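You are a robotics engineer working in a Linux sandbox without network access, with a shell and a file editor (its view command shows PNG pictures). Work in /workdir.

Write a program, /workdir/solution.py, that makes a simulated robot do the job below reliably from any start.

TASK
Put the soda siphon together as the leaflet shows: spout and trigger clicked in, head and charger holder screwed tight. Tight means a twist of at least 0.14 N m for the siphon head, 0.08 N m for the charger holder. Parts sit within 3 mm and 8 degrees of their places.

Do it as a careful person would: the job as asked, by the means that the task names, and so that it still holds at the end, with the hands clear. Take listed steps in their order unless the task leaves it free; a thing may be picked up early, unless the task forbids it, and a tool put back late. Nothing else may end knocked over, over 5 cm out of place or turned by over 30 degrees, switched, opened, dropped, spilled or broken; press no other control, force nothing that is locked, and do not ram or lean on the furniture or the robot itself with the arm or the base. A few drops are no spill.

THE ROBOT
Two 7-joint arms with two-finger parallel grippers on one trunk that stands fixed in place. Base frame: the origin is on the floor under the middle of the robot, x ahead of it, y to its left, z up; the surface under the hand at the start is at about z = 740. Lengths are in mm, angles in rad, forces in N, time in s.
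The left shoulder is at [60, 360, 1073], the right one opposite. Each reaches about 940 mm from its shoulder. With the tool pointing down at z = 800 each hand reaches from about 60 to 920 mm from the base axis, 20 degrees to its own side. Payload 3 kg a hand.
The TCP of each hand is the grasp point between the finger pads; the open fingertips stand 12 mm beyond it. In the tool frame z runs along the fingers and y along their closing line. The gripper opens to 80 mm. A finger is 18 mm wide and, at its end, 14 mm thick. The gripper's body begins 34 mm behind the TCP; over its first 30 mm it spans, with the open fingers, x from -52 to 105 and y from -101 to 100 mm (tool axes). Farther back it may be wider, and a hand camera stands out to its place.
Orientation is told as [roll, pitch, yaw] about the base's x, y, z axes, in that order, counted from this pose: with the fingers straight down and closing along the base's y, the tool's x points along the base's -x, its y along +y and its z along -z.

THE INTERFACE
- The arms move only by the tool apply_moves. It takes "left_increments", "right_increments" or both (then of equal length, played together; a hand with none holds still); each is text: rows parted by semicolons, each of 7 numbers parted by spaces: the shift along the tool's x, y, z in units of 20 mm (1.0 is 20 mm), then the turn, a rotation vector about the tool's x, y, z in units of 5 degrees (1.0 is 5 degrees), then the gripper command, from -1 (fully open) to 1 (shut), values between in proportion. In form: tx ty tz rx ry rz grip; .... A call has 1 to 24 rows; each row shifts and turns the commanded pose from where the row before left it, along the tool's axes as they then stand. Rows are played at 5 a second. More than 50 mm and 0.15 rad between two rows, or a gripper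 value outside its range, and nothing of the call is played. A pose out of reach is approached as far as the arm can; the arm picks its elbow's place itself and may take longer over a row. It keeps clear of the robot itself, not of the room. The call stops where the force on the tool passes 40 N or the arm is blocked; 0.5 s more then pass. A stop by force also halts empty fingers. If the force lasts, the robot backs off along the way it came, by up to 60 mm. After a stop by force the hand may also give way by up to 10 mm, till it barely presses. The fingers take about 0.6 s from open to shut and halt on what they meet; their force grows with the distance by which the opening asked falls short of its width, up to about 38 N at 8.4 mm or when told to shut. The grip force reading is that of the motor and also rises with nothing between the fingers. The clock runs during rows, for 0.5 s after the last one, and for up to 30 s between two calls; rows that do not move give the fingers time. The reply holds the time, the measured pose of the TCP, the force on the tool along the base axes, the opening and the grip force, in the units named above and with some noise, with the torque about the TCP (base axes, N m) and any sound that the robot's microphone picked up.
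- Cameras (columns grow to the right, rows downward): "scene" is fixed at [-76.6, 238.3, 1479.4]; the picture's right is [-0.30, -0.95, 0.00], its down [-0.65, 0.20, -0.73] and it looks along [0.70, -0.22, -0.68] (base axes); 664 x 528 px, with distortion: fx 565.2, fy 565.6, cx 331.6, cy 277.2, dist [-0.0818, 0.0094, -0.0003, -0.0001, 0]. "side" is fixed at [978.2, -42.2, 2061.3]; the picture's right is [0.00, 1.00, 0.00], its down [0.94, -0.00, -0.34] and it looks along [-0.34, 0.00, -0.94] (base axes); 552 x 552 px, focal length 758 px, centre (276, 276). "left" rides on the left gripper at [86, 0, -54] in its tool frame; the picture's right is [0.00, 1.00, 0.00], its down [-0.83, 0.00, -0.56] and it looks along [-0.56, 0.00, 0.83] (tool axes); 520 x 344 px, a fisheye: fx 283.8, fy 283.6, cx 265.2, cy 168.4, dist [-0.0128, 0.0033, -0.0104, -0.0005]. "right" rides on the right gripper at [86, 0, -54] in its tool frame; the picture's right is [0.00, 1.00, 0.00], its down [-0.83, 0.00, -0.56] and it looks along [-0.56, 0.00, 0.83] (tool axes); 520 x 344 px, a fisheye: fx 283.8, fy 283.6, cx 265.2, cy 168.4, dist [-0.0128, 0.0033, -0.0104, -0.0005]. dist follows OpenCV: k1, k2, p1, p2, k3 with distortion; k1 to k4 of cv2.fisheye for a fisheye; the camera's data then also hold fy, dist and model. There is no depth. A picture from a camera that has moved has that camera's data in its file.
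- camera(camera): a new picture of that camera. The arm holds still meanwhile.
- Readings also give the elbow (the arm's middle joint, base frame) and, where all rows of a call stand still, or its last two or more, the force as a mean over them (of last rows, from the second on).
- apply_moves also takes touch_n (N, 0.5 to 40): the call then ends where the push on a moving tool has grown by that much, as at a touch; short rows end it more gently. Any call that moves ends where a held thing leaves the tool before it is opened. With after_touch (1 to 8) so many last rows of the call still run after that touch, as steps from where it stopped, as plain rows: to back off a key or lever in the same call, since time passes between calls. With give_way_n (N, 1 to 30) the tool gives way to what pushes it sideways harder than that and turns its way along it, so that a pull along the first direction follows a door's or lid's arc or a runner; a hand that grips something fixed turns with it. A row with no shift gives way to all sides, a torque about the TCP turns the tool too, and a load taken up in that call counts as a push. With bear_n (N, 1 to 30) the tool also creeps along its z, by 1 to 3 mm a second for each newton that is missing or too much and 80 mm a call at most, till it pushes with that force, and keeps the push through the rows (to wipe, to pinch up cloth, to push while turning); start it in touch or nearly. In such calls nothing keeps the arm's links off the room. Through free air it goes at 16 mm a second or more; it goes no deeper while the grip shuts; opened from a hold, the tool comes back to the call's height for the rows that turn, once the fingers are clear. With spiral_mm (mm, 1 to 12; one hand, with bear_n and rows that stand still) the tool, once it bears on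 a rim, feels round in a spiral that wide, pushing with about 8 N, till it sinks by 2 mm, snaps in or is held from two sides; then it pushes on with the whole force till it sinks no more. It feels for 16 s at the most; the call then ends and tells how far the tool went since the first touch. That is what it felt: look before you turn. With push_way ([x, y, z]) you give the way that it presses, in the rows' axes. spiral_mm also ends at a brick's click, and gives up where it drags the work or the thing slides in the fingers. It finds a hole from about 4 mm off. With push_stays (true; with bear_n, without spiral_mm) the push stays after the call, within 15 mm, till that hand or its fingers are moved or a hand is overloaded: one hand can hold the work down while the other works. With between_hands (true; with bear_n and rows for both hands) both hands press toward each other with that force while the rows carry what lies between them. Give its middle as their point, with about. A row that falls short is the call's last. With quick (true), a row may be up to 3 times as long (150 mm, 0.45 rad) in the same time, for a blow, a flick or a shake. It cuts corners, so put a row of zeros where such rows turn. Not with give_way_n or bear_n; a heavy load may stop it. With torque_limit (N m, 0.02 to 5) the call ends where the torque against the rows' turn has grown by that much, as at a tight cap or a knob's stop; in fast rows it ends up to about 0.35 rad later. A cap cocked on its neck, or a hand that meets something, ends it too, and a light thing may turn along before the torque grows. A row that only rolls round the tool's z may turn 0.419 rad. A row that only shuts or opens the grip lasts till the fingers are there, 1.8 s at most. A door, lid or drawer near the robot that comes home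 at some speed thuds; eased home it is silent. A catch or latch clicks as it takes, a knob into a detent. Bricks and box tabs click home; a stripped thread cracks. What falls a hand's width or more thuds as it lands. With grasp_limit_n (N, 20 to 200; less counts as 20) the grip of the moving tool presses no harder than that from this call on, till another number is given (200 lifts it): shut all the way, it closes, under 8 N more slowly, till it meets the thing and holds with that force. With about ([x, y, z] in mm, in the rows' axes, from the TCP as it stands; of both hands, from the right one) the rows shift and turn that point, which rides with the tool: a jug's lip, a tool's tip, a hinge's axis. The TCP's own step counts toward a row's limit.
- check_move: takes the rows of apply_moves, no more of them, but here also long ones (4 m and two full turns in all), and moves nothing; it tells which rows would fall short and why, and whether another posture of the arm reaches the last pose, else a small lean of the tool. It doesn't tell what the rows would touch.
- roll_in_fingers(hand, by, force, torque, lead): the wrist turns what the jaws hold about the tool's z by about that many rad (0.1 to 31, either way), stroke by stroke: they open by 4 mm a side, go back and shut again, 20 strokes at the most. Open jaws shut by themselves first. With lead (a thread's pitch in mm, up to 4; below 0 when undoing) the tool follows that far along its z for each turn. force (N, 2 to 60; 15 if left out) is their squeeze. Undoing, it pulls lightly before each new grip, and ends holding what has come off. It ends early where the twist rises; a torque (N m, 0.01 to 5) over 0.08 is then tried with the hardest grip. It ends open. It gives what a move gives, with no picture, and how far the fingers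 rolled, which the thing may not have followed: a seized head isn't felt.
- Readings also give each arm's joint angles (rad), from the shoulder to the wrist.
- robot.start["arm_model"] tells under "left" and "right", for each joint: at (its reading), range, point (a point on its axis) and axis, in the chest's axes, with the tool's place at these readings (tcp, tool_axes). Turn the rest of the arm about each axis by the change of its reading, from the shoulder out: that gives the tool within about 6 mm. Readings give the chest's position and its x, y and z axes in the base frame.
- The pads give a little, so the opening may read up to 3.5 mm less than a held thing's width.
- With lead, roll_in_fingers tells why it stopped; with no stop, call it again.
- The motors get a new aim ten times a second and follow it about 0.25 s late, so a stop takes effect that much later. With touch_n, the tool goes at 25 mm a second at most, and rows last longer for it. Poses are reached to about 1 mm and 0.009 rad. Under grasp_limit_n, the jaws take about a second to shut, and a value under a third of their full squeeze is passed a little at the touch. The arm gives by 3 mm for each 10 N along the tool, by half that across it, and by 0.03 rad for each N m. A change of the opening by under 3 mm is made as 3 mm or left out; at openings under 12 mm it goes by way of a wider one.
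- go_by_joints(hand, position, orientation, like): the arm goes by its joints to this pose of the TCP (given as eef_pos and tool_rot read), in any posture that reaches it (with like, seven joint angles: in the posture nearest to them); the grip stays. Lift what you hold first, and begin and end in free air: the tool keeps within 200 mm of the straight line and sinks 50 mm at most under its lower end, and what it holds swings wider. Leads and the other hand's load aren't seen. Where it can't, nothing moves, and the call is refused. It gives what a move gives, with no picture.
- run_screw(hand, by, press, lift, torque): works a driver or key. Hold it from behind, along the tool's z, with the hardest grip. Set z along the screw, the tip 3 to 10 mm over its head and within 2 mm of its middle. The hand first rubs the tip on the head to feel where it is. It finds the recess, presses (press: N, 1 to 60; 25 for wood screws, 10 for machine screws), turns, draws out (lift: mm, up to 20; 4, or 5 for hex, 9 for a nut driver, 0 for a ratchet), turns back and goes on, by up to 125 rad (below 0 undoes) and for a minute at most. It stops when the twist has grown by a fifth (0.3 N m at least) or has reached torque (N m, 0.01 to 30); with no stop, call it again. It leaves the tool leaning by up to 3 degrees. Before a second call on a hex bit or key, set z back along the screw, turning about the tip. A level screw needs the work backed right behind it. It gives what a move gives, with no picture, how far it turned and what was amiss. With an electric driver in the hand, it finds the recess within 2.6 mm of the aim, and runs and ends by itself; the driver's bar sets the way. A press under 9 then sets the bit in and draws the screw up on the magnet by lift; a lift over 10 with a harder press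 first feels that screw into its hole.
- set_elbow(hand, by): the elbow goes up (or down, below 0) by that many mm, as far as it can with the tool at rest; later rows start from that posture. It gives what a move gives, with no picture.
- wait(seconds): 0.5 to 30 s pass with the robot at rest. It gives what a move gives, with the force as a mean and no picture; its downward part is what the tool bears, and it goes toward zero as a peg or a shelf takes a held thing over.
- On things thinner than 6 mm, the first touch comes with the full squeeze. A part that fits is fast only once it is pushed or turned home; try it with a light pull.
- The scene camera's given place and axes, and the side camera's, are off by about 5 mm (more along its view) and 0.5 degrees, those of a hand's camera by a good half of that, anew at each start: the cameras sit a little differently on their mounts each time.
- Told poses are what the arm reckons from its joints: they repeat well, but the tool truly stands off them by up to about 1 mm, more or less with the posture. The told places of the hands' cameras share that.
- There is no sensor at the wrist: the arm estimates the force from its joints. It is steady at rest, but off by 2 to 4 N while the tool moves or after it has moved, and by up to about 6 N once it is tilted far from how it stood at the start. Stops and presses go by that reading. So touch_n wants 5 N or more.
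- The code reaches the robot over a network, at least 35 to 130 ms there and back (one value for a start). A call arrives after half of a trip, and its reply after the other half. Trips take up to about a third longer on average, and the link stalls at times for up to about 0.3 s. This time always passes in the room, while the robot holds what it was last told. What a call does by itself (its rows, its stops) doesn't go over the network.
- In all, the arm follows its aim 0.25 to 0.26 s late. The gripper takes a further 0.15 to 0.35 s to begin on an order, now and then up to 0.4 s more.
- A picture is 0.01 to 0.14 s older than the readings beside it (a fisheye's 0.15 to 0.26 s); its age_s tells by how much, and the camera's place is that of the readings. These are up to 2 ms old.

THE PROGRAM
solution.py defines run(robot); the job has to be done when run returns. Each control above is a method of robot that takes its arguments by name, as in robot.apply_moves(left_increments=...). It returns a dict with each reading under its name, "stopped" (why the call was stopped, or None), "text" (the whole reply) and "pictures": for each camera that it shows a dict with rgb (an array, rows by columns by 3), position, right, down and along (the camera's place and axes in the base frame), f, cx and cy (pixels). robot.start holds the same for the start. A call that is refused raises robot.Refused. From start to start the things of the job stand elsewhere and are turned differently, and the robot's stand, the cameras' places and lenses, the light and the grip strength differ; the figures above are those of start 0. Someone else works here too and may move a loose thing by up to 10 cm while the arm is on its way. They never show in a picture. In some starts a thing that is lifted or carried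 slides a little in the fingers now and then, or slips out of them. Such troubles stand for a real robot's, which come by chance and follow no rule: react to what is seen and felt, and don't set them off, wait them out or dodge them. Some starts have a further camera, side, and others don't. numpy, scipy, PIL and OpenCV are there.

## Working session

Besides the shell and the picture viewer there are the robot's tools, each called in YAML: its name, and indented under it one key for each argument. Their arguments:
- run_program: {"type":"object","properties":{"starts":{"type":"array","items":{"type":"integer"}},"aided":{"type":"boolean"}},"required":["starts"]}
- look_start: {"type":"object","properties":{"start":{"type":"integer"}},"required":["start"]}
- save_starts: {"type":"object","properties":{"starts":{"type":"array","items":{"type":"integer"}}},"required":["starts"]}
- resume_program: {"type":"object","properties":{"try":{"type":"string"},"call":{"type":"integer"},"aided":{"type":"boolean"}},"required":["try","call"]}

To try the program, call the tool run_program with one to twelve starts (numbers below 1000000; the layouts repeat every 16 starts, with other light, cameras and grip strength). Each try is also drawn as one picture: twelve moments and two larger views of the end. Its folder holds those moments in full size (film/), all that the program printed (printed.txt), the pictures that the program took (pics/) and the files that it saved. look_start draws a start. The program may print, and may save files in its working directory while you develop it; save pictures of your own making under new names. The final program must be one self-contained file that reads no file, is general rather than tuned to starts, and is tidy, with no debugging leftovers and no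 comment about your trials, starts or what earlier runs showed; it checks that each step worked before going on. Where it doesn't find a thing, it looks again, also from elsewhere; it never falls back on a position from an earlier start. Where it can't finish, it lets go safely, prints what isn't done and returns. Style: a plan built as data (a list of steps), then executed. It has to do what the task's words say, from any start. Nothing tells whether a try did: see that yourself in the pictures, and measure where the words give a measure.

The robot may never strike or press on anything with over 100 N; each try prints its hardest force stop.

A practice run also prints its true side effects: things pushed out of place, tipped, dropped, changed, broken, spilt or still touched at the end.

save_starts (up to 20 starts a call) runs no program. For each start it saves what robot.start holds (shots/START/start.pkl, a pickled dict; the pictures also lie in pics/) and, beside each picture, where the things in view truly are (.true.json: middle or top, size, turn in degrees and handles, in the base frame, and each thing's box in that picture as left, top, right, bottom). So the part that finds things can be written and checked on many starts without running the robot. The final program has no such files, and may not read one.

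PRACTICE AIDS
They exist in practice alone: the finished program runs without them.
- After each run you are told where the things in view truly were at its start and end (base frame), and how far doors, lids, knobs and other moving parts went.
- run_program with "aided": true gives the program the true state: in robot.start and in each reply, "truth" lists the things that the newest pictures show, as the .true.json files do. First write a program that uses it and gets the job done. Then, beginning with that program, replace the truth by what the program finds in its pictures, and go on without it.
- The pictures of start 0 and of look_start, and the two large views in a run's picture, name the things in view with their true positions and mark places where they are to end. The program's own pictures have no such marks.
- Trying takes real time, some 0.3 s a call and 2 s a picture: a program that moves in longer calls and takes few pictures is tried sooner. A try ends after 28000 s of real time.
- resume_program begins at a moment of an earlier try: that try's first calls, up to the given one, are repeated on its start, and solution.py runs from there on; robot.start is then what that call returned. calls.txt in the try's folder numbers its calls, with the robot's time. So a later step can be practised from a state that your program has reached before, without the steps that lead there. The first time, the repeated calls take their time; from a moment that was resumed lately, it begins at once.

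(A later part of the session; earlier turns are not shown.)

```bash
cd /workdir && ls && wc -l src/*.py dbg.py && cat src/a_geometry.py src/b_shapes.py
```

```text
bt1.py
build.py
cal0.py
cd1.py
crop.py
cs.py
dbg.py
dev.py
dims.py
dims2.py
e1.py
e2.py
e3.py
e4.py
e5.py
ed.py
exp.py
fd1.py
fd2.py
fd3.py
fing.py
grid.py
lg.sh
lib0.py
lib1.py
lib2.py
lib3.py
mont.py
or1.py
ov1.py
par.pkl
pics
pl1.py
pl2.py
pl3.py
pl4.py
pl5.py
po.pkl
ray.py
runs
s4.py
shapes0.py
shots
solution.py
sp1.py
src
src_v1
start0
sv.py
t1.py
t2.py
t3.py
tmp1.py
v
   157 src/a_geometry.py
   119 src/b_shapes.py
   132 src/b_things.py
   143 src/c_arm.py
    98 src/d_body.py
   233 src/e_vision.py
   132 src/f_finder.py
   242 src/g_pilot.py
   187 src/h_scout.py
   266 src/i_porter.py
   235 src/j_fitter.py
    51 src/z_plan.py
   120 dbg.py
  2115 total
"""Puts the soda siphon together with two arms and their hand cameras."""

import itertools
from dataclasses import dataclass, field
from functools import cache, cached_property

import cv2
import numpy as np
from numpy.linalg import inv as inverse
from scipy import ndimage
from scipy.spatial import ConvexHull
from scipy.spatial.transform import Rotation

# ---------------------------------------------------------------- geometry
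# A pose is a 4 x 4 matrix; lengths are in mm.

X, Y, Z = np.eye(3)
HANDS = ("left", "right")
OTHER = {"left": "right", "right": "left"}
TOOL_DOWN = np.diag([-1.0, 1.0, -1.0])


class Trouble(Exception):
    """A step did not work; it may be tried again."""


class Refusal(Trouble):
    """The robot would not take a call, and nothing moved."""


def norm(v):
    return np.linalg.norm(v, axis=-1)


def unit(v):
    v = np.asarray(v, float)
    return v / np.maximum(norm(v), 1e-12)[..., None]


def pose(position=(0, 0, 0), axes=np.eye(3)):
    out = np.eye(4)
    out[:3, :3], out[:3, 3] = axes, position
    return out


def shift(x=0.0, y=0.0, z=0.0):
    return pose((x, y, z))


def turn(axis, degrees):
    return pose(axes=Rotation.from_rotvec(unit(axis) * np.radians(degrees)).as_matrix())


def nudge(six):
    """The pose of a shift and a rotation vector."""
    return pose(six[:3], Rotation.from_rotvec(six[3:]).as_matrix())


def raised(frames, height):
    frames = np.array(frames)
    frames[..., 2, 3] += height
    return frames


def carry(frame, points):
    return np.asarray(points, float) @ frame[:3, :3].T + frame[:3, 3]


def axes_zy(z, y):
    z = unit(z)
    y = unit(y - z * np.dot(y, z))
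    return np.column_stack([np.cross(y, z), y, z])


def heading(degrees):
    return np.array([np.cos(np.radians(degrees)), np.sin(np.radians(degrees)), 0.0])


def bearing(v):
    return np.degrees(np.arctan2(v[1], v[0]))


def angle_between(a, b):
    return np.degrees(np.arccos(np.clip(np.dot(unit(a), unit(b)), -1, 1)))


def rotation_between(a, b):
    """The rotation vector that takes pose a to pose b, in a's axes."""
    return Rotation.from_matrix(a[:3, :3].T @ b[:3, :3]).as_rotvec()


def between(a, b, step, angle):
    """Evenly spaced poses from a (left out) to b."""
    spin, way = rotation_between(a, b), b[:3, 3] - a[:3, 3]
    count = int(max(1, np.ceil(norm(way) / step), np.ceil(norm(spin) / angle)))
    return [pose(a[:3, 3] + way * s, a[:3, :3] @ Rotation.from_rotvec(spin * s).as_matrix())
            for s in np.arange(1, count + 1) / count]


def lattice(low, high, step):
    lines = [np.linspace(a, b, int(np.ceil((b - a) / step)) + 1) for a, b in zip(low, high)]
    return np.stack(np.meshgrid(*lines, indexing="ij"), -1).reshape(-1, len(lines))


@dataclass
class Solid:
    """A box, or a cylinder along z, about the origin of its frame."""
    frame: np.ndarray
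    half: tuple
    round: bool = False

    def distance(self, points):
        local = np.abs((points - self.frame[:3, 3]) @ self.frame[:3, :3])
        if self.round:
            over = np.stack([norm(local[..., :2]) - self.half[0], local[..., 2] - self.half[2]], -1)
        else:
            over = local - self.half
        return norm(np.maximum(over, 0)) + np.minimum(over.max(-1), 0)

    def hides(self, points, eye, shrink=0.5):
        """Whether it stands between each point and the eye."""
        start = (points - self.frame[:3, 3]) @ self.frame[:3, :3]
        way = (eye - points) @ self.frame[:3, :3]
        way = np.where(np.abs(way) < 1e-9, 1e-9, way)
        half = np.maximum(np.array(self.half) - shrink, 0.01)
        a, b = (-half - start) / way, (half - start) / way
        enter, leave = np.minimum(a, b).max(1), np.maximum(a, b).min(1)
        if self.round:
            square = np.sum(way[:, :2] ** 2, 1)
            middle = -np.sum(start[:, :2] * way[:, :2], 1) / square
            spread = np.sqrt(np.maximum(middle ** 2 - (np.sum(start[:, :2] ** 2, 1) - half[0] ** 2) / square, 0))
            enter, leave = np.maximum(enter, middle - spread), np.minimum(leave, middle + spread)
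        return (leave > np.maximum(enter, 0)) & (enter < 1)

    def moved(self, frame):
        return Solid(frame @ self.frame, self.half, self.round)

    def grown(self, margin):
        return Solid(self.frame, tuple(np.add(self.half, margin)), self.round)

    def balls(self, radius):
        """Balls (x, y, z, r) that fill it."""
        radius = min(radius, *self.half)
        inner = np.array(self.half) - radius
        points = lattice(-inner, inner, radius * 1.3)
        if self.round:
            points[:, :2] *= (inner[0] / np.maximum(norm(points[:, :2]), max(inner[0], 1e-9)))[:, None]
        return np.column_stack([carry(self.frame, points), np.full(len(points), radius)])


def box(low, high, frame=np.eye(4)):
    low, high = np.array(low, float), np.array(high, float)
    return Solid(frame @ pose((low + high) / 2), tuple((high - low) / 2))


def cylinder(radius, bottom, top, frame=np.eye(4)):
    return Solid(frame @ shift(z=(bottom + top) / 2), (radius, radius, (top - bottom) / 2), True)


# ---------------------------------------------------------------- shapes and the edges that they show

def spaced(length, spacing):
    count = max(1, int(round(length / spacing)))
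    return (np.arange(count) + 0.5) / count


class Shape:
    """A rigid body of blocks and turned pieces."""

    def __init__(self, spacing=2.0):
        self.spacing = spacing
        self.hull = []
        self.core = []
        self.creases = np.zeros((0, 4, 3))
        self.flanks = np.zeros((0, 9))

    def crease(self, frame, points, *directions):
        """Adds edge points, with the edge's direction and the normals of the faces on both sides."""
        rows = [carry(frame, points)] + [np.broadcast_to(d, np.shape(points)) @ frame[:3, :3].T for d in directions]
        self.creases = np.concatenate([self.creases, np.stack(rows, 1)])

    def block(self, low, high, frame=np.eye(4), solid=True):
        corners, axes = np.array([low, high], float), np.eye(3)
        for along, i, j in itertools.product(range(3), (0, 1), (0, 1)):
            length = high[along] - low[along]
            u, v = (along + 1) % 3, (along + 2) % 3
            if length > 0 and all(k or high[w] > low[w] for k, w in ((i, u), (j, v))):
                points = (np.outer(low[along] + length * spaced(length, self.spacing), axes[along])
                          + corners[i, u] * axes[u] + corners[j, v] * axes[v])
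                faces = (axes[u] * (2 * i - 1), axes[v] * (2 * j - 1)) if solid else (Z, Z)
                self.crease(frame, points, axes[along], *faces)
        if solid:
            self.hull.append(box(low, high, frame))
            self.core.append(self.hull[-1])
        return self

    def slot(self, middle, size):
        """The rim of a square hole in a top face."""
        half = np.array([size[0], size[1], 0]) / 2
        return self.block(middle - half, middle + half, solid=False)

    def ring(self, radius, z, frame=np.eye(4), faces=((0, 1), (0, 1))):
        angles = 2 * np.pi * spaced(2 * np.pi * radius, self.spacing)
        out = np.column_stack([np.cos(angles), np.sin(angles), 0 * angles])
        self.crease(frame, radius * out + z * Z, np.cross(Z, out), *[r * out + up * Z for r, up in faces])
        return self

    def turned(self, profile, frame=np.eye(4)):
        """A piece turned about z; its profile (radius, z) runs round the outside from bottom to top."""
        profile = np.array(profile, float)
        normals = unit(np.diff(profile, axis=0)[:, ::-1] * [1, -1])
        for corner, before, after in zip(profile[1:], normals, normals[1:]):
            self.ring(*corner, frame, (before, after))
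        for a, b, normal in zip(profile, profile[1:], normals):
            if b[1] > a[1]:
                self.hull.append(cylinder(max(a[0], b[0]), a[1], b[1], frame))
                self.core.append(cylinder(min(a[0], b[0]), a[1], b[1], frame))
                rows = [np.r_[carry(frame, z * Z), frame[:3, 2], r, normal]
                        for r, z in a + np.outer(spaced(norm(b - a), self.spacing), b - a)]
                self.flanks = np.vstack([self.flanks, rows])
        return self

    def hollowed(self, radius, depth):
        """Lets its top piece be looked into."""
        piece = self.core.pop()
        outer, top = piece.half[0], piece.frame[2, 3] + piece.half[2]
        self.core.append(cylinder(outer, top - 2 * piece.half[2], top - depth))
        self.core += [box((radius, -0.32 * outer, top - depth - 1), (outer - 1, 0.32 * outer, top), turn(Z, angle))
                      for angle in range(0, 360, 36)]
        return self

    def edges(self, eye):
        """The edges seen from a point in the shape's frame: points, directions, and which are outlines."""
        points, along, one, other = self.creases.transpose(1, 0, 2)
        sight = unit(eye - points)
        facing = np.stack([np.sum(one * sight, 1), np.sum(other * sight, 1)])
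        agree = np.sum(one * other, 1)
        outline = (facing.max(0) > 0) & (facing.min(0) <= 0)
        seen = outline | ((facing.min(0) > 0.15) & ((agree < 0.8) | (agree > 0.9999)))
        found = [(points[seen], along[seen], outline[seen])]
        centre, axis, (radius, out, up) = self.flanks[:, :3], self.flanks[:, 3:6], self.flanks[:, 6:].T
        height = np.sum((eye - centre) * axis, 1)
        flat = eye - centre - height[:, None] * axis
        cosine = (radius - up * height / out) / np.maximum(norm(flat), 1e-6)
        seen = np.abs(cosine) < 0.98
        for side in (-1, 1):
            sine = side * np.sqrt(np.maximum(1 - cosine ** 2, 0))
            spoke = cosine[:, None] * unit(flat) + sine[:, None] * np.cross(axis, unit(flat))
            found.append(((centre + radius[:, None] * spoke)[seen], (out[:, None] * axis - up[:, None] * spoke)[seen],
                          seen[seen]))
        points, along, outline = (np.concatenate(column) for column in zip(*found))
        seen = np.ones(len(points), bool)
        for solid in self.core:
            seen &= ~solid.hides(points, eye)
        return points[seen], along[seen], outline[seen]

    @cached_property
    def balls(self):
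        return np.vstack([solid.balls(8) for solid in self.hull])

    @cached_property
    def points(self):
        return self.creases[:, 0]

    @cached_property
    def middle(self):
        return (self.points.min(0) + self.points.max(0)) / 2

    @cached_property
    def size(self):
        return np.ptp(self.points, axis=0)

    def resting(self, up):
        """Its pose on the plane z = 0 with the given side up and its middle over the origin."""
        axes = axes_zy(up, Y if abs(up[1]) < 0.8 else X).T
        return pose(np.r_[-(axes @ self.middle)[:2], -(self.points @ axes[2]).min()], axes)
```

```bash
cd /workdir && cat src/b_things.py src/c_arm.py
```

```text
# ---------------------------------------------------------------- the things of the job
# Each shape has z up as it sits in the finished siphon; spout and trigger point along their y.

NECK_TOP = 180.0
WING_TOP = 42.0
BOSS_TOP = 56.0
TENON = 12.0
PLATE_TOP = 8.0
LEAFLET_LENGTH = 310.0
SOCKETS = {"spout": shift(0, 33, WING_TOP), "trigger": shift(0, -35, WING_TOP) @ turn(Z, 180)}
TUBE_HOLE = shift(55, 45, PLATE_TOP)
SPOUT_PIPE = shift(0, 7, 11) @ turn(X, -90)
SPOUT_END = SPOUT_PIPE @ shift(z=24.5) @ turn(X, -47)
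LEVER = shift(0, 7, 13.3) @ turn(X, 15)
DOME = [(8.9 * np.cos(a), 56.3 + 8.7 * np.sin(a)) for a in np.radians([0, 18, 36, 54, 72])]

SHAPES = {
    "bottle": Shape(3).turned([(0, 0), (44.7, 0), (44.7, 125.4), (38, 144), (29.1, 154.8), (19.6, 164.2),
                               (19.6, NECK_TOP), (15.7, NECK_TOP), (15.7, 171)]).hollowed(15.7, 9),
    "block": (Shape(4).block((-80, -70, 0), (80, 70, PLATE_TOP)).block((-80, 20, PLATE_TOP), (80, 70, 40))
              .block((-46, -56, PLATE_TOP), (-24, -34, 22)).block((25, -58, PLATE_TOP), (45, -32, 22))
              .ring(10.5, 40, shift(0, 45)).ring(9.4, 40, shift(-55, 45))),
    "sleeve": Shape(1.5).turned([(0, 0), (9.9, 0), (9.9, 60), (15, 60), (15, 63), (6.3, 63), (6.3, 50)]),
    "seal": Shape(1.5).turned([(0, 0), (14.9, 0), (14.9, 9), (5.8, 9), (5.8, 0)]),
    "tube": Shape(2).turned([(0, 0), (4.5, 0), (4.5, 168.5), (8.9, 168.5), (8.9, 182), (0, 182)]),
    "head": (Shape(1.5).turned([(0, 0), (24.4, 0), (24.9, 40), (10.7, 42.5), (10.7, BOSS_TOP), (6.4, BOSS_TOP),
                                (4.7, 54)])
             .block((-8.2, 24.5, 22.4), (8.2, 41.2, WING_TOP)).slot(SOCKETS["spout"][:3, 3], (8.7, 8.7))
             .block((-6.7, -45.2, 22.4), (6.7, -24.5, WING_TOP)).slot(SOCKETS["trigger"][:3, 3], (5.6, 12.7))),
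    "spout": (Shape(1.2).block((-6.6, -6.6, 0), (6.6, 6.6, 16.6)).block((-3.8, -3.8, -11.8), (3.8, 3.8, 0))
              .turned([(3.5, 0), (3.5, 24.5)], SPOUT_PIPE).turned([(3.5, 0), (3.5, 16), (0, 16)], SPOUT_END)),
    "trigger": (Shape(1.2).block((-6.5, -7.3, 0), (6.5, 7.3, 16.9)).block((-2.4, -5.8, -TENON), (2.4, 5.8, 0))
                .block((-7.2, 0, -2.3), (7.2, 39.1, 2.3), LEVER)),
    "charger": Shape(1.5).turned([(0, 0), (4.2, 0), (4.2, 10.2), (8.9, 20.2)] + DOME + [(0, 65)]),
    "holder": Shape(2).turned([(11.3, 10), (11.3, 0), (14.8, 0), (14.8, 70.3), (11.3, 75), (0, 75)]),
}

ROUND = ("bottle", "sleeve", "seal", "tube", "charger", "holder")

# Turns that leave a thing looking much the same.
TWINS = {"head": [turn(Z, 180)], "holder": [shift(z=75) @ turn(Y, 180) @ turn(Z, 180)]}

# Which way is up, in a thing's own axes: as it is laid out, and as it may lie after a fall.
USUAL_RESTS = dict.fromkeys(SHAPES, [Z]) | {
    "spout": [(side, -0.085, 0) for side in (-1, 1)],
    "trigger": [(side, -0.015, 0.075) for side in (-1, 1)],
    "tube": [(1, 0, 0.026)],
    "holder": [X],
}
FALLEN_RESTS = dict.fromkeys(SHAPES, []) | {
    "sleeve": [(1, 0, 0.085), -Z],
    "head": [-Z] + [(x * a, y * b, z) for x, y, z in ((0.92, 0.39, 0), (0.7, 0.255, -0.664))
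                    for a in (-1, 1) for b in (-1, 1)],
    "spout": [(0, -0.362, -0.932), Y],
    "trigger": [(0, 0.167, -0.986), (0, -0.643, 0.766)],
    "charger": [X],
    "holder": [Z, -Z],
}

# The ranges of View.looks on each thing.
ANY = (-9, 9)
RED = [(0.56, 9), (-9, 0.32), ANY, ANY]
STEEL = [(-0.1, 0.27), ANY, (-0.8, 9), (0.48, 9)]
PAINTS = {
    "bottle": [(-9, -0.12), ANY, ANY, ANY],
    "block": [(0.26, 0.55), (0.25, 0.6), ANY, ANY],
    "sleeve": [(-0.1, 0.14), (-9, 0.2), (0, 9), ANY],
    "seal": [(0.5, 9), (0.36, 9), ANY, ANY],
    "tube": [(-0.1, 0.2), (-9, 0.28), ANY, (0.4, 9)],
    "head": [(-0.1, 0.2), (-9, 0.2), (-9, -0.6), ANY],
    "spout": STEEL, "trigger": RED, "charger": STEEL, "holder": RED,
}
PAINT_BLUR = (0.16, 0.16, 0.4, 0.5)


@dataclass
class Joint:
    """How a part sits on the thing that takes it. Heights count from where it ends."""
    host: str
    home: np.ndarray
    mouths: tuple  # heights at which its lower end may catch on a rim
    loose: float  # the greatest height at which it may be let go
    rest: float = 0.0  # the height at which it stops until it is pushed or turned home
    press: float = 0.0  # a fingertip's push, in N, that helps it home
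    pitch: float = 0.0
    slack: float = 1.6  # how far above its place it may be seen and still count as there


JOINTS = {
    "sleeve": Joint("bottle", shift(z=111), (69, 60), 25, press=6),
    "seal": Joint("bottle", shift(z=174), (6,), 4, press=10),
    "tube": Joint("bottle", shift(z=14.5), (168.5,), 25, press=6),
    "head": Joint("bottle", shift(z=165), (32, 15), 7, rest=6, pitch=2),
    "spout": Joint("head", SOCKETS["spout"], (TENON,), 3, rest=2.2, press=24, slack=1.1),
    "trigger": Joint("head", SOCKETS["trigger"], (TENON,), 3, rest=2.2, press=24, slack=1.1),
    "charger": Joint("head", shift(z=46), (10,), 2),
    "holder": Joint("head", shift(z=44), (67, 12), 6, rest=4.5, pitch=1.5),
}


@dataclass
class Pinch:
    """A place at which a part can be taken."""
    point: tuple
    line: np.ndarray  # the closing line; on a round part it may be turned about the axis
    width: float
    pads: list  # where the point may lie on the pads, as the tool's x and z
    lean: float = -1.0  # how far the hand may lean for putting the part in with this pinch


CORNERS = [(-4, 8), (4, 8)]
TIPS = [(-6, 10), (6, 10)]
PINCHES = {
    "sleeve": [Pinch((0, 0, 61.5), Y, 30, [(0, 7)], 60),
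               Pinch((0, 0, 40), Y, 19.8, [(0, 7)] + CORNERS), Pinch((0, 0, 10), Y, 19.8, [(0, 4)])],
    "seal": [Pinch((0, 0, 6.5), Y, 29.8, [(0, 9.5), (-4, 9.5), (4, 9.5)], 0)],
    "tube": [Pinch((0, 0, 175), Y, 17.8, [(0, 6)] + CORNERS, 60)],
    "head": [Pinch((0, 0, 28), X, 49.8, [(0, 2), (0, 7)], 45),
             Pinch((0, 35, 32), X, 16.4, [(0, 7)]), Pinch((0, -37, 32), X, 13.4, [(0, 7)]),
             Pinch((0, 21, 21), Z, 42, [(0, 7)]), Pinch((0, -21, 21), Z, 42, [(0, 7)])],
    "spout": [Pinch((0, 0, 9), X, 13.4, [(0, 6), (0, 9)], 45),
              Pinch((0, 0, -6), Y, 7.6, [(-4, 7), (4, 7)] + CORNERS + TIPS), Pinch((0, 0, -6), X, 7.6, [(0, 7)]),
              Pinch((0, -1, 2.4), Z, 28.4, [(0, 7)] + CORNERS + TIPS)],
    "trigger": [Pinch((0, -4, 9), X, 13.6, [(0, 6), (0, 9)], 45),
                Pinch((0, 0, -6), Y, 11.6, [(-4, 7), (4, 7)] + CORNERS + TIPS), Pinch((0, 0, -6), X, 4.8, [(0, 7)]),
                Pinch((0, -2, 2.4), Z, 28.9, [(0, 7)] + CORNERS + TIPS)],
    "charger": [Pinch((0, 0, 48), Y, 17.8, [(0, 4), (0, 8)] + CORNERS, 60)],
    "holder": [Pinch((0, 0, 58), Y, 29.6, [(0, 4), (0, 8)], 60), Pinch((0, 0, 14), Y, 29.6, [(0, 4)])],
}
GENTLE = {"sleeve": 20, "seal": 20, "tube": 20}


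# ---------------------------------------------------------------- the arms' shape and reach

FINGERTIP = 12.0
WRIST_BACK, WRIST_ASIDE = 207.0, 88.0
EASY_STRETCH, FULL_STRETCH = 700.0, 715.0
HAND_BODY = [box((-22, -103, -116), (22, 103, -35)), box((-53, -19, -92), (-20, 19, -50)),
             box((68, -17, -90), (108, 17, -50)), box((20, -12, -108), (75, 12, -70)),
             cylinder(34, -120, -92)]
HAND_BALLS = np.vstack([solid.balls(11) for solid in HAND_BODY])
FINGER = [box((-9, 0, -9), (9, 14, FINGERTIP)), box((-10, 6, -22), (10, 21, -9)), box((-11, 12, -37), (11, 27, -20))]
FINGER_BALLS = np.vstack([solid.balls(radius) for solid, radius in zip(FINGER, (2.5, 4, 5))])


def finger_solids(opening):
    return [solid.moved(turn(Z, side) @ shift(y=opening / 2)) for side in (0, 180) for solid in FINGER]


def finger_balls(opening):
    one = FINGER_BALLS + [0, opening / 2, 0, 0]
    return np.vstack([one, one * [1, -1, 1, 1]])


def carry_balls(frames, balls):
    """Balls riding on each of several frames."""
    frames = np.asarray(frames)
    centres = balls[:, :3] @ frames[:, :3, :3].transpose(0, 2, 1) + frames[:, None, :3, 3]
    return np.concatenate([centres, np.broadcast_to(balls[:, 3:], centres.shape[:2] + (1,))], -1)


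class Arm:
    """Kinematics of one arm, for many postures at once."""

    def __init__(self, model, chest):
        self.at = np.array(model["at"])
        self.low, self.high = np.array(model["range"]).T
        self.points = carry(chest, model["point"])
        self.axes = unit(np.array(model["axis"]) @ chest[:3, :3].T)
        tool_axes = np.array(model["tool_axes"]).T
        self.tool = chest @ pose(model["tcp"], axes_zy(tool_axes[:, 2], tool_axes[:, 1]))
        self.shoulder = self.points[0]
        self.cross = np.array([np.cross(axis, np.eye(3)).T for axis in self.axes])
        self.link_balls = self.shape()

    def shape(self):
        """Balls round the links, by the joint that carries them."""
        def rod(a, b, radius):
            count = int(norm(b - a) // 45) + 2
            return np.column_stack([np.linspace(a, b, count), np.full(count, radius)])

        point, axis = self.points, self.axes
        forearm = axis[4] * np.sign(np.dot(axis[4], point[4] - point[3]))
        wrist, back = point[4], -self.tool[:3, 2]
        flange = self.tool[:3, 3] + 160 * back
        outward = np.sign(self.shoulder[1])
        bulge = wrist - 80 * outward * axis[5] * np.sign(axis[5, 1])
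        return {2: np.vstack([rod((point[1] + point[2]) / 2, point[2], 68),
                              rod(point[3] - 55 * axis[3], point[3] + 55 * axis[3], 64)]),
                4: np.vstack([rod(wrist - 384 * forearm, wrist - 200 * forearm, 60),
                              rod(wrist - 200 * forearm, bulge - 90 * forearm, 50), rod(bulge - 90 * forearm, bulge, 50)]),
                5: np.vstack([rod(wrist, flange + 47 * back, 56), rod(flange, flange + 90 * back, 48)]),
                6: np.r_[carry(self.tool, (0, 58 * outward, -140)), 32][None]}

    def chain(self, joints):
        """How each link has moved from the model's posture."""
        moved, links = np.tile(np.eye(4), (len(joints), 1, 1)), []
        for angle, cross, point in zip((joints - self.at).T, self.cross, self.points):
            step = np.tile(np.eye(4), (len(joints), 1, 1))
            step[:, :3, :3] += np.sin(angle)[:, None, None] * cross + (1 - np.cos(angle))[:, None, None] * (cross @ cross)
            step[:, :3, 3] = point - step[:, :3, :3] @ point
            moved = moved @ step
            links.append(moved)
        return links

    def tools(self, joints):
        return self.chain(np.atleast_2d(joints))[-1] @ self.tool

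    def balls(self, joints):
        links = self.chain(np.atleast_2d(joints))
        return np.concatenate([carry_balls(links[j], balls) for j, balls in self.link_balls.items()], 1)

    def margin(self, joints):
        """How far the postures are from the joints' ends and from a stretched elbow, in rad."""
        room = np.minimum(joints - self.low, self.high - joints)
        room[..., 3] = np.minimum(room[..., 3], joints[..., 3] - 0.52)
        return room.min(-1)

    def stretch(self, tools):
        """About how far the wrist is from the shoulder at each pose of the tool."""
        way = tools[:, :3, 3] - WRIST_BACK * tools[:, :3, 2] - self.shoulder
        along = np.sum(way * tools[:, :3, 2], 1)
        return np.hypot(along, norm(way - along[:, None] * tools[:, :3, 2]) - WRIST_ASIDE)

    def within_reach(self, tools):
        """The poses, drawn level toward the shoulder as far as need be."""
        tools = np.array(tools)
        for _ in range(4):
            back = unit((self.shoulder - tools[:, :3, 3]) * [1, 1, 0])
            tools[:, :3, 3] += back * np.maximum(self.stretch(tools) - EASY_STRETCH, 0)[:, None]
        return tools

    def roll_room(self, joints):
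        """How many degrees the tool can roll back and on."""
        rooms = np.degrees([joints[6] - self.low[6], self.high[6] - joints[6]]) - 12
        return rooms if np.dot(self.axes[6], self.tool[:3, 2]) > 0 else rooms[::-1]

    def elbow_up(self, targets):
        """A rough posture for each target, with the elbow up."""
        joints = np.tile([0.0, 0.3, 0.0, 1.6, 0.0, 1.3, 0.0], (len(targets), 1))
        way = targets[:, :3, 3] - WRIST_BACK * targets[:, :3, 2] - self.shoulder
        joints[:, 0] = np.arctan2(way[:, 1], way[:, 0]) * np.sign(self.axes[0, 2])
        links = self.chain(joints)
        have = links[6] @ self.tool
        roll = np.arctan2(np.sum(targets[:, :3, 0] * have[:, :3, 1], -1), np.sum(targets[:, :3, 0] * have[:, :3, 0], -1))
        middle = (self.low[6] + self.high[6]) / 2
        roll *= np.sign(np.dot(self.axes[6], self.tool[:3, 2]))
        joints[:, 6] = (roll - middle + np.pi) % (2 * np.pi) - np.pi + middle
        return np.clip(joints, self.low + 0.05, self.high - 0.05)

    def solve(self, targets, seeds=None, rounds=40):
        """Postures for the targets, and which of them are reached."""
        targets = np.asarray(targets)
        joints = self.elbow_up(targets) if seeds is None else np.array(np.broadcast_to(seeds, (len(targets), 7)))
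        low, high = self.low + 0.03, self.high - 0.03
        low[3] = 0.5
        for index in range(rounds + 1):
            links = np.stack(self.chain(joints), 1)
            have = links[:, 6] @ self.tool
            spin = Rotation.from_matrix(targets[:, :3, :3] @ have[:, :3, :3].transpose(0, 2, 1)).as_rotvec()
            error = np.hstack([(targets[:, :3, 3] - have[:, :3, 3]) / 300, spin])
            if index == rounds or (index > 5 and np.abs(error).max() < 1e-4):
                break
            axes = np.einsum("njab,jb->nja", links[:, :, :3, :3], self.axes)
            points = np.einsum("njab,jb->nja", links[:, :, :3, :3], self.points) + links[:, :, :3, 3]
            jacobian = np.concatenate([np.cross(axes, have[:, None, :3, 3] - points) / 300, axes], 2)
            solver = jacobian @ np.linalg.inv(jacobian.transpose(0, 2, 1) @ jacobian + 2e-3 * np.eye(6))
            wish = np.maximum(low + 0.3 - joints, 0) - np.maximum(joints - high + 0.3, 0)
            wish[:, 2] -= 0.3 * joints[:, 2]
            wish *= seeds is None and index < rounds - 12
            step = wish + np.einsum("njk,nk->nj", solver, error - np.einsum("njk,nj->nk", jacobian, wish))
            joints = np.clip(joints + step / np.maximum(1, np.abs(step).max(1, keepdims=True) / 0.35), low, high)
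        return joints, (norm(error[:, :3]) < 1 / 300) & (norm(error[:, 3:]) < 0.005)
```

```bash
cd /workdir && cat src/d_body.py src/e_vision.py
```

```text
# ---------------------------------------------------------------- the robot's controls

CAMERA_MOUNT = pose((86.3, 0, -54.3), np.column_stack([Y, unit((-0.827, 0, -0.562)), unit((-0.562, 0, 0.827))]))
WIDEST = 80.0
MOST_ROWS = 24


def camera_at(position, target, down):
    """The tool's pose that puts its camera at a position, looking at a target."""
    along = unit(np.subtract(target, position))
    return pose(position, axes_zy(along, down)) @ inverse(CAMERA_MOUNT)


class Body:
    """The robot's controls in terms of poses, with its newest readings."""

    def __init__(self, robot):
        self.robot = robot
        self.readings = dict(robot.start)
        chest = pose(robot.start["chest position"], np.array(robot.start["chest axes"]).T)
        self.arms = {hand: Arm(robot.start["arm_model"][hand], chest) for hand in HANDS}
        self.sounds = []
        self.asked = dict.fromkeys(HANDS, WIDEST)
        self.mounts = dict.fromkeys(HANDS, CAMERA_MOUNT)
        self.offsets = dict.fromkeys(HANDS, np.zeros(3))
        self.errors = dict.fromkeys(HANDS, (np.zeros(3), np.eye(3)))

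    def call(self, control, **arguments):
        try:
            reply = getattr(self.robot, control)(**arguments)
        except self.robot.Refused as refusal:
            raise Refusal(f"{control} was refused: {refusal}") from refusal
        self.readings.update(reply)
        self.sounds += [line for line in reply["text"].splitlines() if line.startswith("heard")]
        return reply

    def told(self, hand):
        axes = Rotation.from_euler("xyz", self.readings[f"{hand}_tool_rot"]).as_matrix()
        return pose(self.readings[f"{hand}_eef_pos"], axes @ TOOL_DOWN)

    def tool(self, hand):
        told, (way, spin) = self.told(hand), self.errors[hand]
        return pose(told[:3, 3] + way + self.offsets[hand], spin @ told[:3, :3])

    def look(self, hand):
        """Takes a picture; the camera's place also tells the tool's pose more finely than the readings."""
        self.call("wait", seconds=0.5)
        picture = self.call("camera", camera=hand)["pictures"][hand]
        tool = pose(picture["position"], axes_zy(picture["along"], picture["down"])) @ inverse(CAMERA_MOUNT)
        told = self.told(hand)
        self.errors[hand] = (tool[:3, 3] - told[:3, 3], tool[:3, :3] @ told[:3, :3].T)
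        return View(picture, hand, self.tool(hand), self.opening(hand), self.mounts[hand])

    def joints(self, hand):
        return np.array(self.readings[f"{hand}_joint angles"], float)

    def opening(self, hand):
        return self.readings[f"{hand}_opening"]

    def force(self, hand):
        return np.array(self.readings[f"{hand}_ft_force"], float)

    def play(self, hand, steps, **options):
        """Plays steps (poses, each in the frame of the one before); tells why they stopped."""
        grip = 1 - 2 * self.asked[hand] / WIDEST
        rows = [np.r_[step[:3, 3] / 20, np.degrees(rotation_between(np.eye(4), step)) / 5, grip] for step in steps]
        for first in range(0, len(rows), MOST_ROWS):
            text = "; ".join(" ".join(f"{value:.4f}" for value in row) for row in rows[first:first + MOST_ROWS])
            stopped = self.call("apply_moves", **{f"{hand}_increments": text}, **options)["stopped"]
            if stopped:
                return stopped
        return None

    def follow(self, hand, targets, step=40.0, angle=0.14, **options):
        """Goes in straight lines through the targets."""
        path = [self.tool(hand)]
        for target in targets:
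            path += between(path[-1], target, step, angle)
        return self.play(hand, [inverse(a) @ b for a, b in zip(path, path[1:])], **options)

    def rest(self, hand, rows=1, **options):
        return self.play(hand, [np.eye(4)] * rows, **options)

    def roll(self, hand, degrees, step=22.5, **options):
        count = int(max(1, np.ceil(abs(degrees) / step)))
        return self.play(hand, [turn(Z, degrees / count)] * count, **options)

    def jaws(self, hand, opening, **options):
        self.asked[hand] = float(np.clip(opening, 0, WIDEST))
        return self.rest(hand, **options)

    def swing(self, hand, target, joints):
        """Goes to the target by the joints."""
        angles = Rotation.from_matrix(target[:3, :3] @ TOOL_DOWN).as_euler("xyz")
        return self.call("go_by_joints", hand=hand, position=(target[:3, 3] - self.offsets[hand]).tolist(),
                         orientation=angles.tolist(), like=np.asarray(joints).tolist())["stopped"]


# ---------------------------------------------------------------- pictures

def sample(image, pixels):
    pixels = np.asarray(pixels, np.float32)
    flat = pixels.reshape(-1, 2)
    width = 1024
    padded = np.pad(flat, ((0, -len(flat) % width + width), (0, 0))).reshape(-1, width, 2)
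    values = cv2.remap(image, padded, None, cv2.INTER_LINEAR, borderMode=cv2.BORDER_REPLICATE)
    return values.reshape(-1, *image.shape[2:])[:len(flat)].reshape(pixels.shape[:-1] + image.shape[2:])


class View:
    """One picture of a hand's fisheye camera."""

    def __init__(self, picture, hand, tool, opening, mount=CAMERA_MOUNT):
        self.picture, self.hand, self.tool, self.opening = picture, hand, tool, opening
        self.rgb = picture["rgb"]
        self.focal = np.array([picture["f"], picture.get("fy", picture["f"])])
        self.centre = np.array([picture["cx"], picture["cy"]])
        self.lens = np.r_[np.asarray(picture["dist"])[::-1], 1.0]
        self.frame = tool @ mount

    def recalibrated(self, mount, offset):
        return View(self.picture, self.hand, pose(offset) @ self.tool, self.opening, mount)

    @property
    def eye(self):
        return self.frame[:3, 3]

    def project(self, points):
        local = (points - self.eye) @ self.frame[:3, :3]
        angle = np.minimum(np.arctan2(norm(local[..., :2]), local[..., 2]), 1.3)
        return self.centre + self.focal * unit(local[..., :2]) * (angle * np.polyval(self.lens, angle ** 2))[..., None]

    def rays(self, pixels):
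        """Directions in the camera's own axes."""
        flat = (pixels - self.centre) / self.focal
        angle = bent = norm(flat)
        for _ in range(8):
            angle = bent / np.polyval(self.lens, angle ** 2)
        return np.concatenate([unit(flat) * np.sin(angle)[..., None], np.cos(angle)[..., None]], -1)

    @cached_property
    def smooth(self):
        return cv2.GaussianBlur(self.rgb.astype(np.float32), (0, 0), 0.6)

    @cached_property
    def free(self):
        """Where the picture shows something other than the hand itself."""
        height, width = self.rgb.shape[:2]
        pixels = np.dstack(np.meshgrid(np.arange(width), np.arange(height)))
        mask = (norm((pixels - self.centre) / self.focal) < 1.02).astype(np.uint8)
        mask[:3] = mask[-3:] = mask[:, :3] = mask[:, -3:] = 0
        for solid in finger_solids(self.opening) + HAND_BODY[:1]:
            corners = carry(self.tool @ solid.frame, lattice(-np.array(solid.half), solid.half, 8))
            cv2.fillConvexPoly(mask, cv2.convexHull(np.round(self.project(corners)).astype(np.int32)), 0)
        return cv2.erode(mask, np.ones((5, 5), np.uint8)).astype(np.float32)

    @cached_property
    def grain(self):
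        """The edges' strength from 0 to 1, as a vector at twice the angle of their normal."""
        logs = np.log(self.smooth + 20)
        dx, dy = (cv2.Sobel(logs, cv2.CV_32F, k, 1 - k) / 8 for k in (1, 0))
        field = np.dstack([np.sum(dx * dx - dy * dy, 2), np.sum(2 * dx * dy, 2)])
        return field / (norm(field)[..., None] + 0.05 ** 2) * self.free[..., None]

    @cached_property
    def looks(self):
        """For each pixel: redness, yellowness, brightness against the picture's, and edges round it."""
        red, green, blue = np.log(self.smooth + 8).transpose(2, 0, 1)
        return np.dstack([red - green, green - blue, red - np.percentile(red, 75).astype(np.float32),
                          cv2.GaussianBlur(norm(self.grain), (0, 0), 2.0)])

    def shows(self, points, blockers=()):
        seen = sample(self.free, self.project(points)) > 0.99
        for solid in blockers:
            if solid.distance(self.eye) > 10:
                seen &= ~solid.hides(points, self.eye)
        return seen

    def outline(self, shape, place, blockers=()):
        """The shape's edges in this picture: points in the shape's frame, pixels, normals, weights."""
        points, along, outer = shape.edges(carry(inverse(place), self.eye))
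        world = carry(place, points)
        pixels = self.project(world)
        run = self.project(carry(place, points + 0.1 * along)) - pixels
        scale = norm(run) * 10 * norm(world - self.eye) / self.focal[0]
        seen = self.shows(world, blockers) & (scale > 0.25)
        weights = np.minimum(scale, 1) * np.where(outer, 1.0, 0.6)
        return points[seen], pixels[seen], unit(run[seen, ::-1] * [1, -1]), weights[seen]

    def contrast(self, pixels, normals, offsets):
        """How sharply the colour changes across each edge, at offsets along its normal, from 0 to 1."""
        lines = pixels[:, None] + normals[:, None] * offsets[:, None]
        side = np.stack([normals[:, 1], -normals[:, 0]], 1)[:, None]
        ahead, behind = (sum(sample(self.smooth, lines + 0.7 * way * normals[:, None] + k * side) for k in (-1, 1)) / 2
                         for way in (1, -1))
        return norm(ahead - behind) / (norm(ahead + behind) / 2 + 60)


# ---------------------------------------------------------------- fitting a shape to pictures

@dataclass
class Fit:
    place: np.ndarray
    score: float


def best_of(fits):
    return max(fits, key=lambda found: found.score, default=Fit(np.eye(4), 0.0))


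def nearest_edges(view, pixels, normals, reach):
    """For each edge point, the offset to the best edge close by, and how good that edge is."""
    offsets = np.arange(-np.ceil(2 * reach) - 1, np.ceil(2 * reach) + 1.1, 0.5)
    strength = view.contrast(pixels, normals, offsets)
    before, middle, after = strength[:, :-2], strength[:, 1:-1], strength[:, 2:]
    peaks = offsets[1:-1] + 0.25 * (after - before) / np.maximum(2 * middle - before - after, 1e-9)
    merit = np.where((middle >= before) & (middle > after), middle ** 2 / (middle ** 2 + 0.06 ** 2), 0)
    peaks = np.where(merit > 0, peaks, 0)
    best = (merit * middle ** 0.3 * np.exp(-0.5 * (peaks / reach) ** 2)).argmax(1)
    rows = np.arange(len(best))
    return peaks[rows, best], merit[rows, best]


def fit(shape, start, views, spread, reach=4.0, blockers=(), pivot=None):
    """Moves a shape until its edges lie on those of the pictures.

    spread says how far it may shift (mm) and turn (degrees), along the base's axes or those of pivot.
    """
    pivot = pose(carry(start, shape.middle)) if pivot is None else pivot
    scale = np.array(spread, float) * np.r_[np.ones(3), np.radians(np.ones(3))]
    rest = inverse(pivot) @ start

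    def placed(amounts):
        return pivot @ nudge(amounts * scale) @ rest

    amounts, score = np.zeros(6), 0.0
    for width in np.r_[np.geomspace(max(reach, 1.0), 1.0, 5), 1.0, 1.0]:
        place = placed(amounts)
        tried = np.array([placed(amounts + 0.01 * axis) for axis in np.eye(6)])
        rows = []
        for view in views:
            points, pixels, normals, weights = view.outline(shape, place, blockers)
            if len(points) > 5:
                moved = view.project(points @ tried[:, :3, :3].transpose(0, 2, 1) + tried[:, None, :3, 3])
                slopes = np.sum((moved - pixels) * normals, -1).T / 0.01
                rows.append((slopes, *nearest_edges(view, pixels, normals, width), weights))
        if not rows:
            return Fit(start, 0.0)
        slopes, offsets, merit, weights = (np.concatenate(column) for column in zip(*rows))
        score = float(np.sum(weights * merit * np.exp(-0.5 * offsets ** 2)) / weights.sum())
        step = np.zeros(6)
        for _ in range(4):
            trust = weights * merit / (1 + ((offsets - slopes @ step) / (0.8 * width)) ** 2) ** 2 / width ** 2
            step = np.linalg.solve((slopes.T * trust) @ slopes + np.eye(6), (slopes.T * trust) @ offsets - amounts)
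        amounts = amounts + step
    return Fit(placed(amounts), score)


# ---------------------------------------------------------------- calibration of the hand cameras

def match_views(views):
    """Pairs of rays that show the same spot: the two views' numbers, the two rays and their accuracy."""
    finder = cv2.SIFT_create(nfeatures=900, contrastThreshold=0.02)
    found = []
    for view in views:
        spots, marks = finder.detectAndCompute(cv2.cvtColor(view.rgb, cv2.COLOR_RGB2GRAY), view.free.astype(np.uint8))
        if len(spots) < 8:
            found.append(None)
            continue
        found.append((view.rays(np.array([spot.pt for spot in spots]) - 0.25),
                      np.sqrt(marks / marks.sum(1, keepdims=True)), np.array([spot.size for spot in spots])))
    pairs = []
    for i, j in itertools.combinations([k for k, item in enumerate(found) if item], 2):
        base = views[j].eye - views[i].eye
        if not 40 < norm(base) < 450:
            continue
        (rays_i, marks_i, size_i), (rays_j, marks_j, size_j) = found[i], found[j]
        planes = unit(np.cross(base, rays_i @ views[i].frame[:3, :3].T))
        alike = np.where(np.abs(planes @ views[j].frame[:3, :3] @ rays_j.T) < 0.08, marks_i @ marks_j.T, 0)
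        best = alike.argmax(1)
        second, first = np.sqrt(np.maximum(2 - 2 * np.sort(alike, 1)[:, -2:], 0)).T
        keep = np.flatnonzero((first < 0.75 * second) & (first < 0.49) & (alike.argmax(0)[best] == np.arange(len(best))))
        accuracy = (0.25 + 0.02 * (size_i[keep] + size_j[best[keep]])) / views[i].focal[0]
        pairs.append((np.full(len(keep), i), np.full(len(keep), j), rays_i[keep], rays_j[best[keep]], accuracy))
    if not pairs:
        raise Trouble("the pictures have nothing in common")
    return [np.concatenate(column) for column in zip(*pairs)]


def calibrate(views):
    """Finds how each camera sits on its hand and how far the two arms' readings disagree.

    Also gives the spots in space that the pictures agree on.
    """
    first, second, rays_a, rays_b, accuracy = match_views(views)
    side = np.array([HANDS.index(view.hand) for view in views])
    told = np.array([view.tool @ CAMERA_MOUNT for view in views])
    mount_spread = np.array([4, 4, 4, 0.008, 0.008, 0.008])
    view_spread = np.array([0.15, 0.15, 0.15, 0.0003, 0.0003, 0.0003])

    def mounts(values):
        return np.array([nudge(six * mount_spread) for six in values[:12].reshape(2, 6)])

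    def sight_lines(values):
        frames, own = told @ mounts(values)[side], values[15:].reshape(-1, 6) * view_spread
        eyes = frames[:, :3, 3] + np.outer(side - 0.5, values[12:15]) + own[:, :3]
        axes = Rotation.from_rotvec(own[:, 3:]).as_matrix() @ frames[:, :3, :3]
        return (eyes[first], np.einsum("nab,nb->na", axes[first], rays_a),
                eyes[second], np.einsum("nab,nb->na", axes[second], rays_b))

    def misses(values):
        eye_a, a, eye_b, b = sight_lines(values)
        base = unit(eye_b - eye_a)
        across_a, across_b = np.cross(base, a), np.cross(base, b)
        return np.sum(across_a * b, 1) / np.hypot(norm(across_a), norm(across_b)) / accuracy

    values = np.zeros(15 + 6 * len(views))
    for index, width in enumerate((20, 8, 4, 2, 1.5, 1.5, 1.5, 1.5)):
        miss = misses(values)
        if index in (0, 3):
            slopes = np.column_stack([(misses(values + 1e-3 * axis) - miss) / 1e-3 for axis in np.eye(len(values))])
        weighted = slopes.T / (1 + (miss / width) ** 2) ** 2 / 3
        values -= np.linalg.solve(weighted @ slopes + np.eye(len(values)), weighted @ miss + values)
    eye_a, a, eye_b, b = sight_lines(values)
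    normal = np.cross(a, b)
    depth = np.sum(np.cross(eye_b - eye_a, b) * normal, 1) / np.maximum(norm(normal) ** 2, 1e-9)
    good = (np.abs(misses(values)) < 2) & (norm(normal) > 0.2) & (depth > 80)
    return (dict(zip(HANDS, CAMERA_MOUNT @ mounts(values))), dict(zip(HANDS, np.outer((-0.5, 0.5), values[12:15]))),
            (eye_a + depth[:, None] * a)[good])
```

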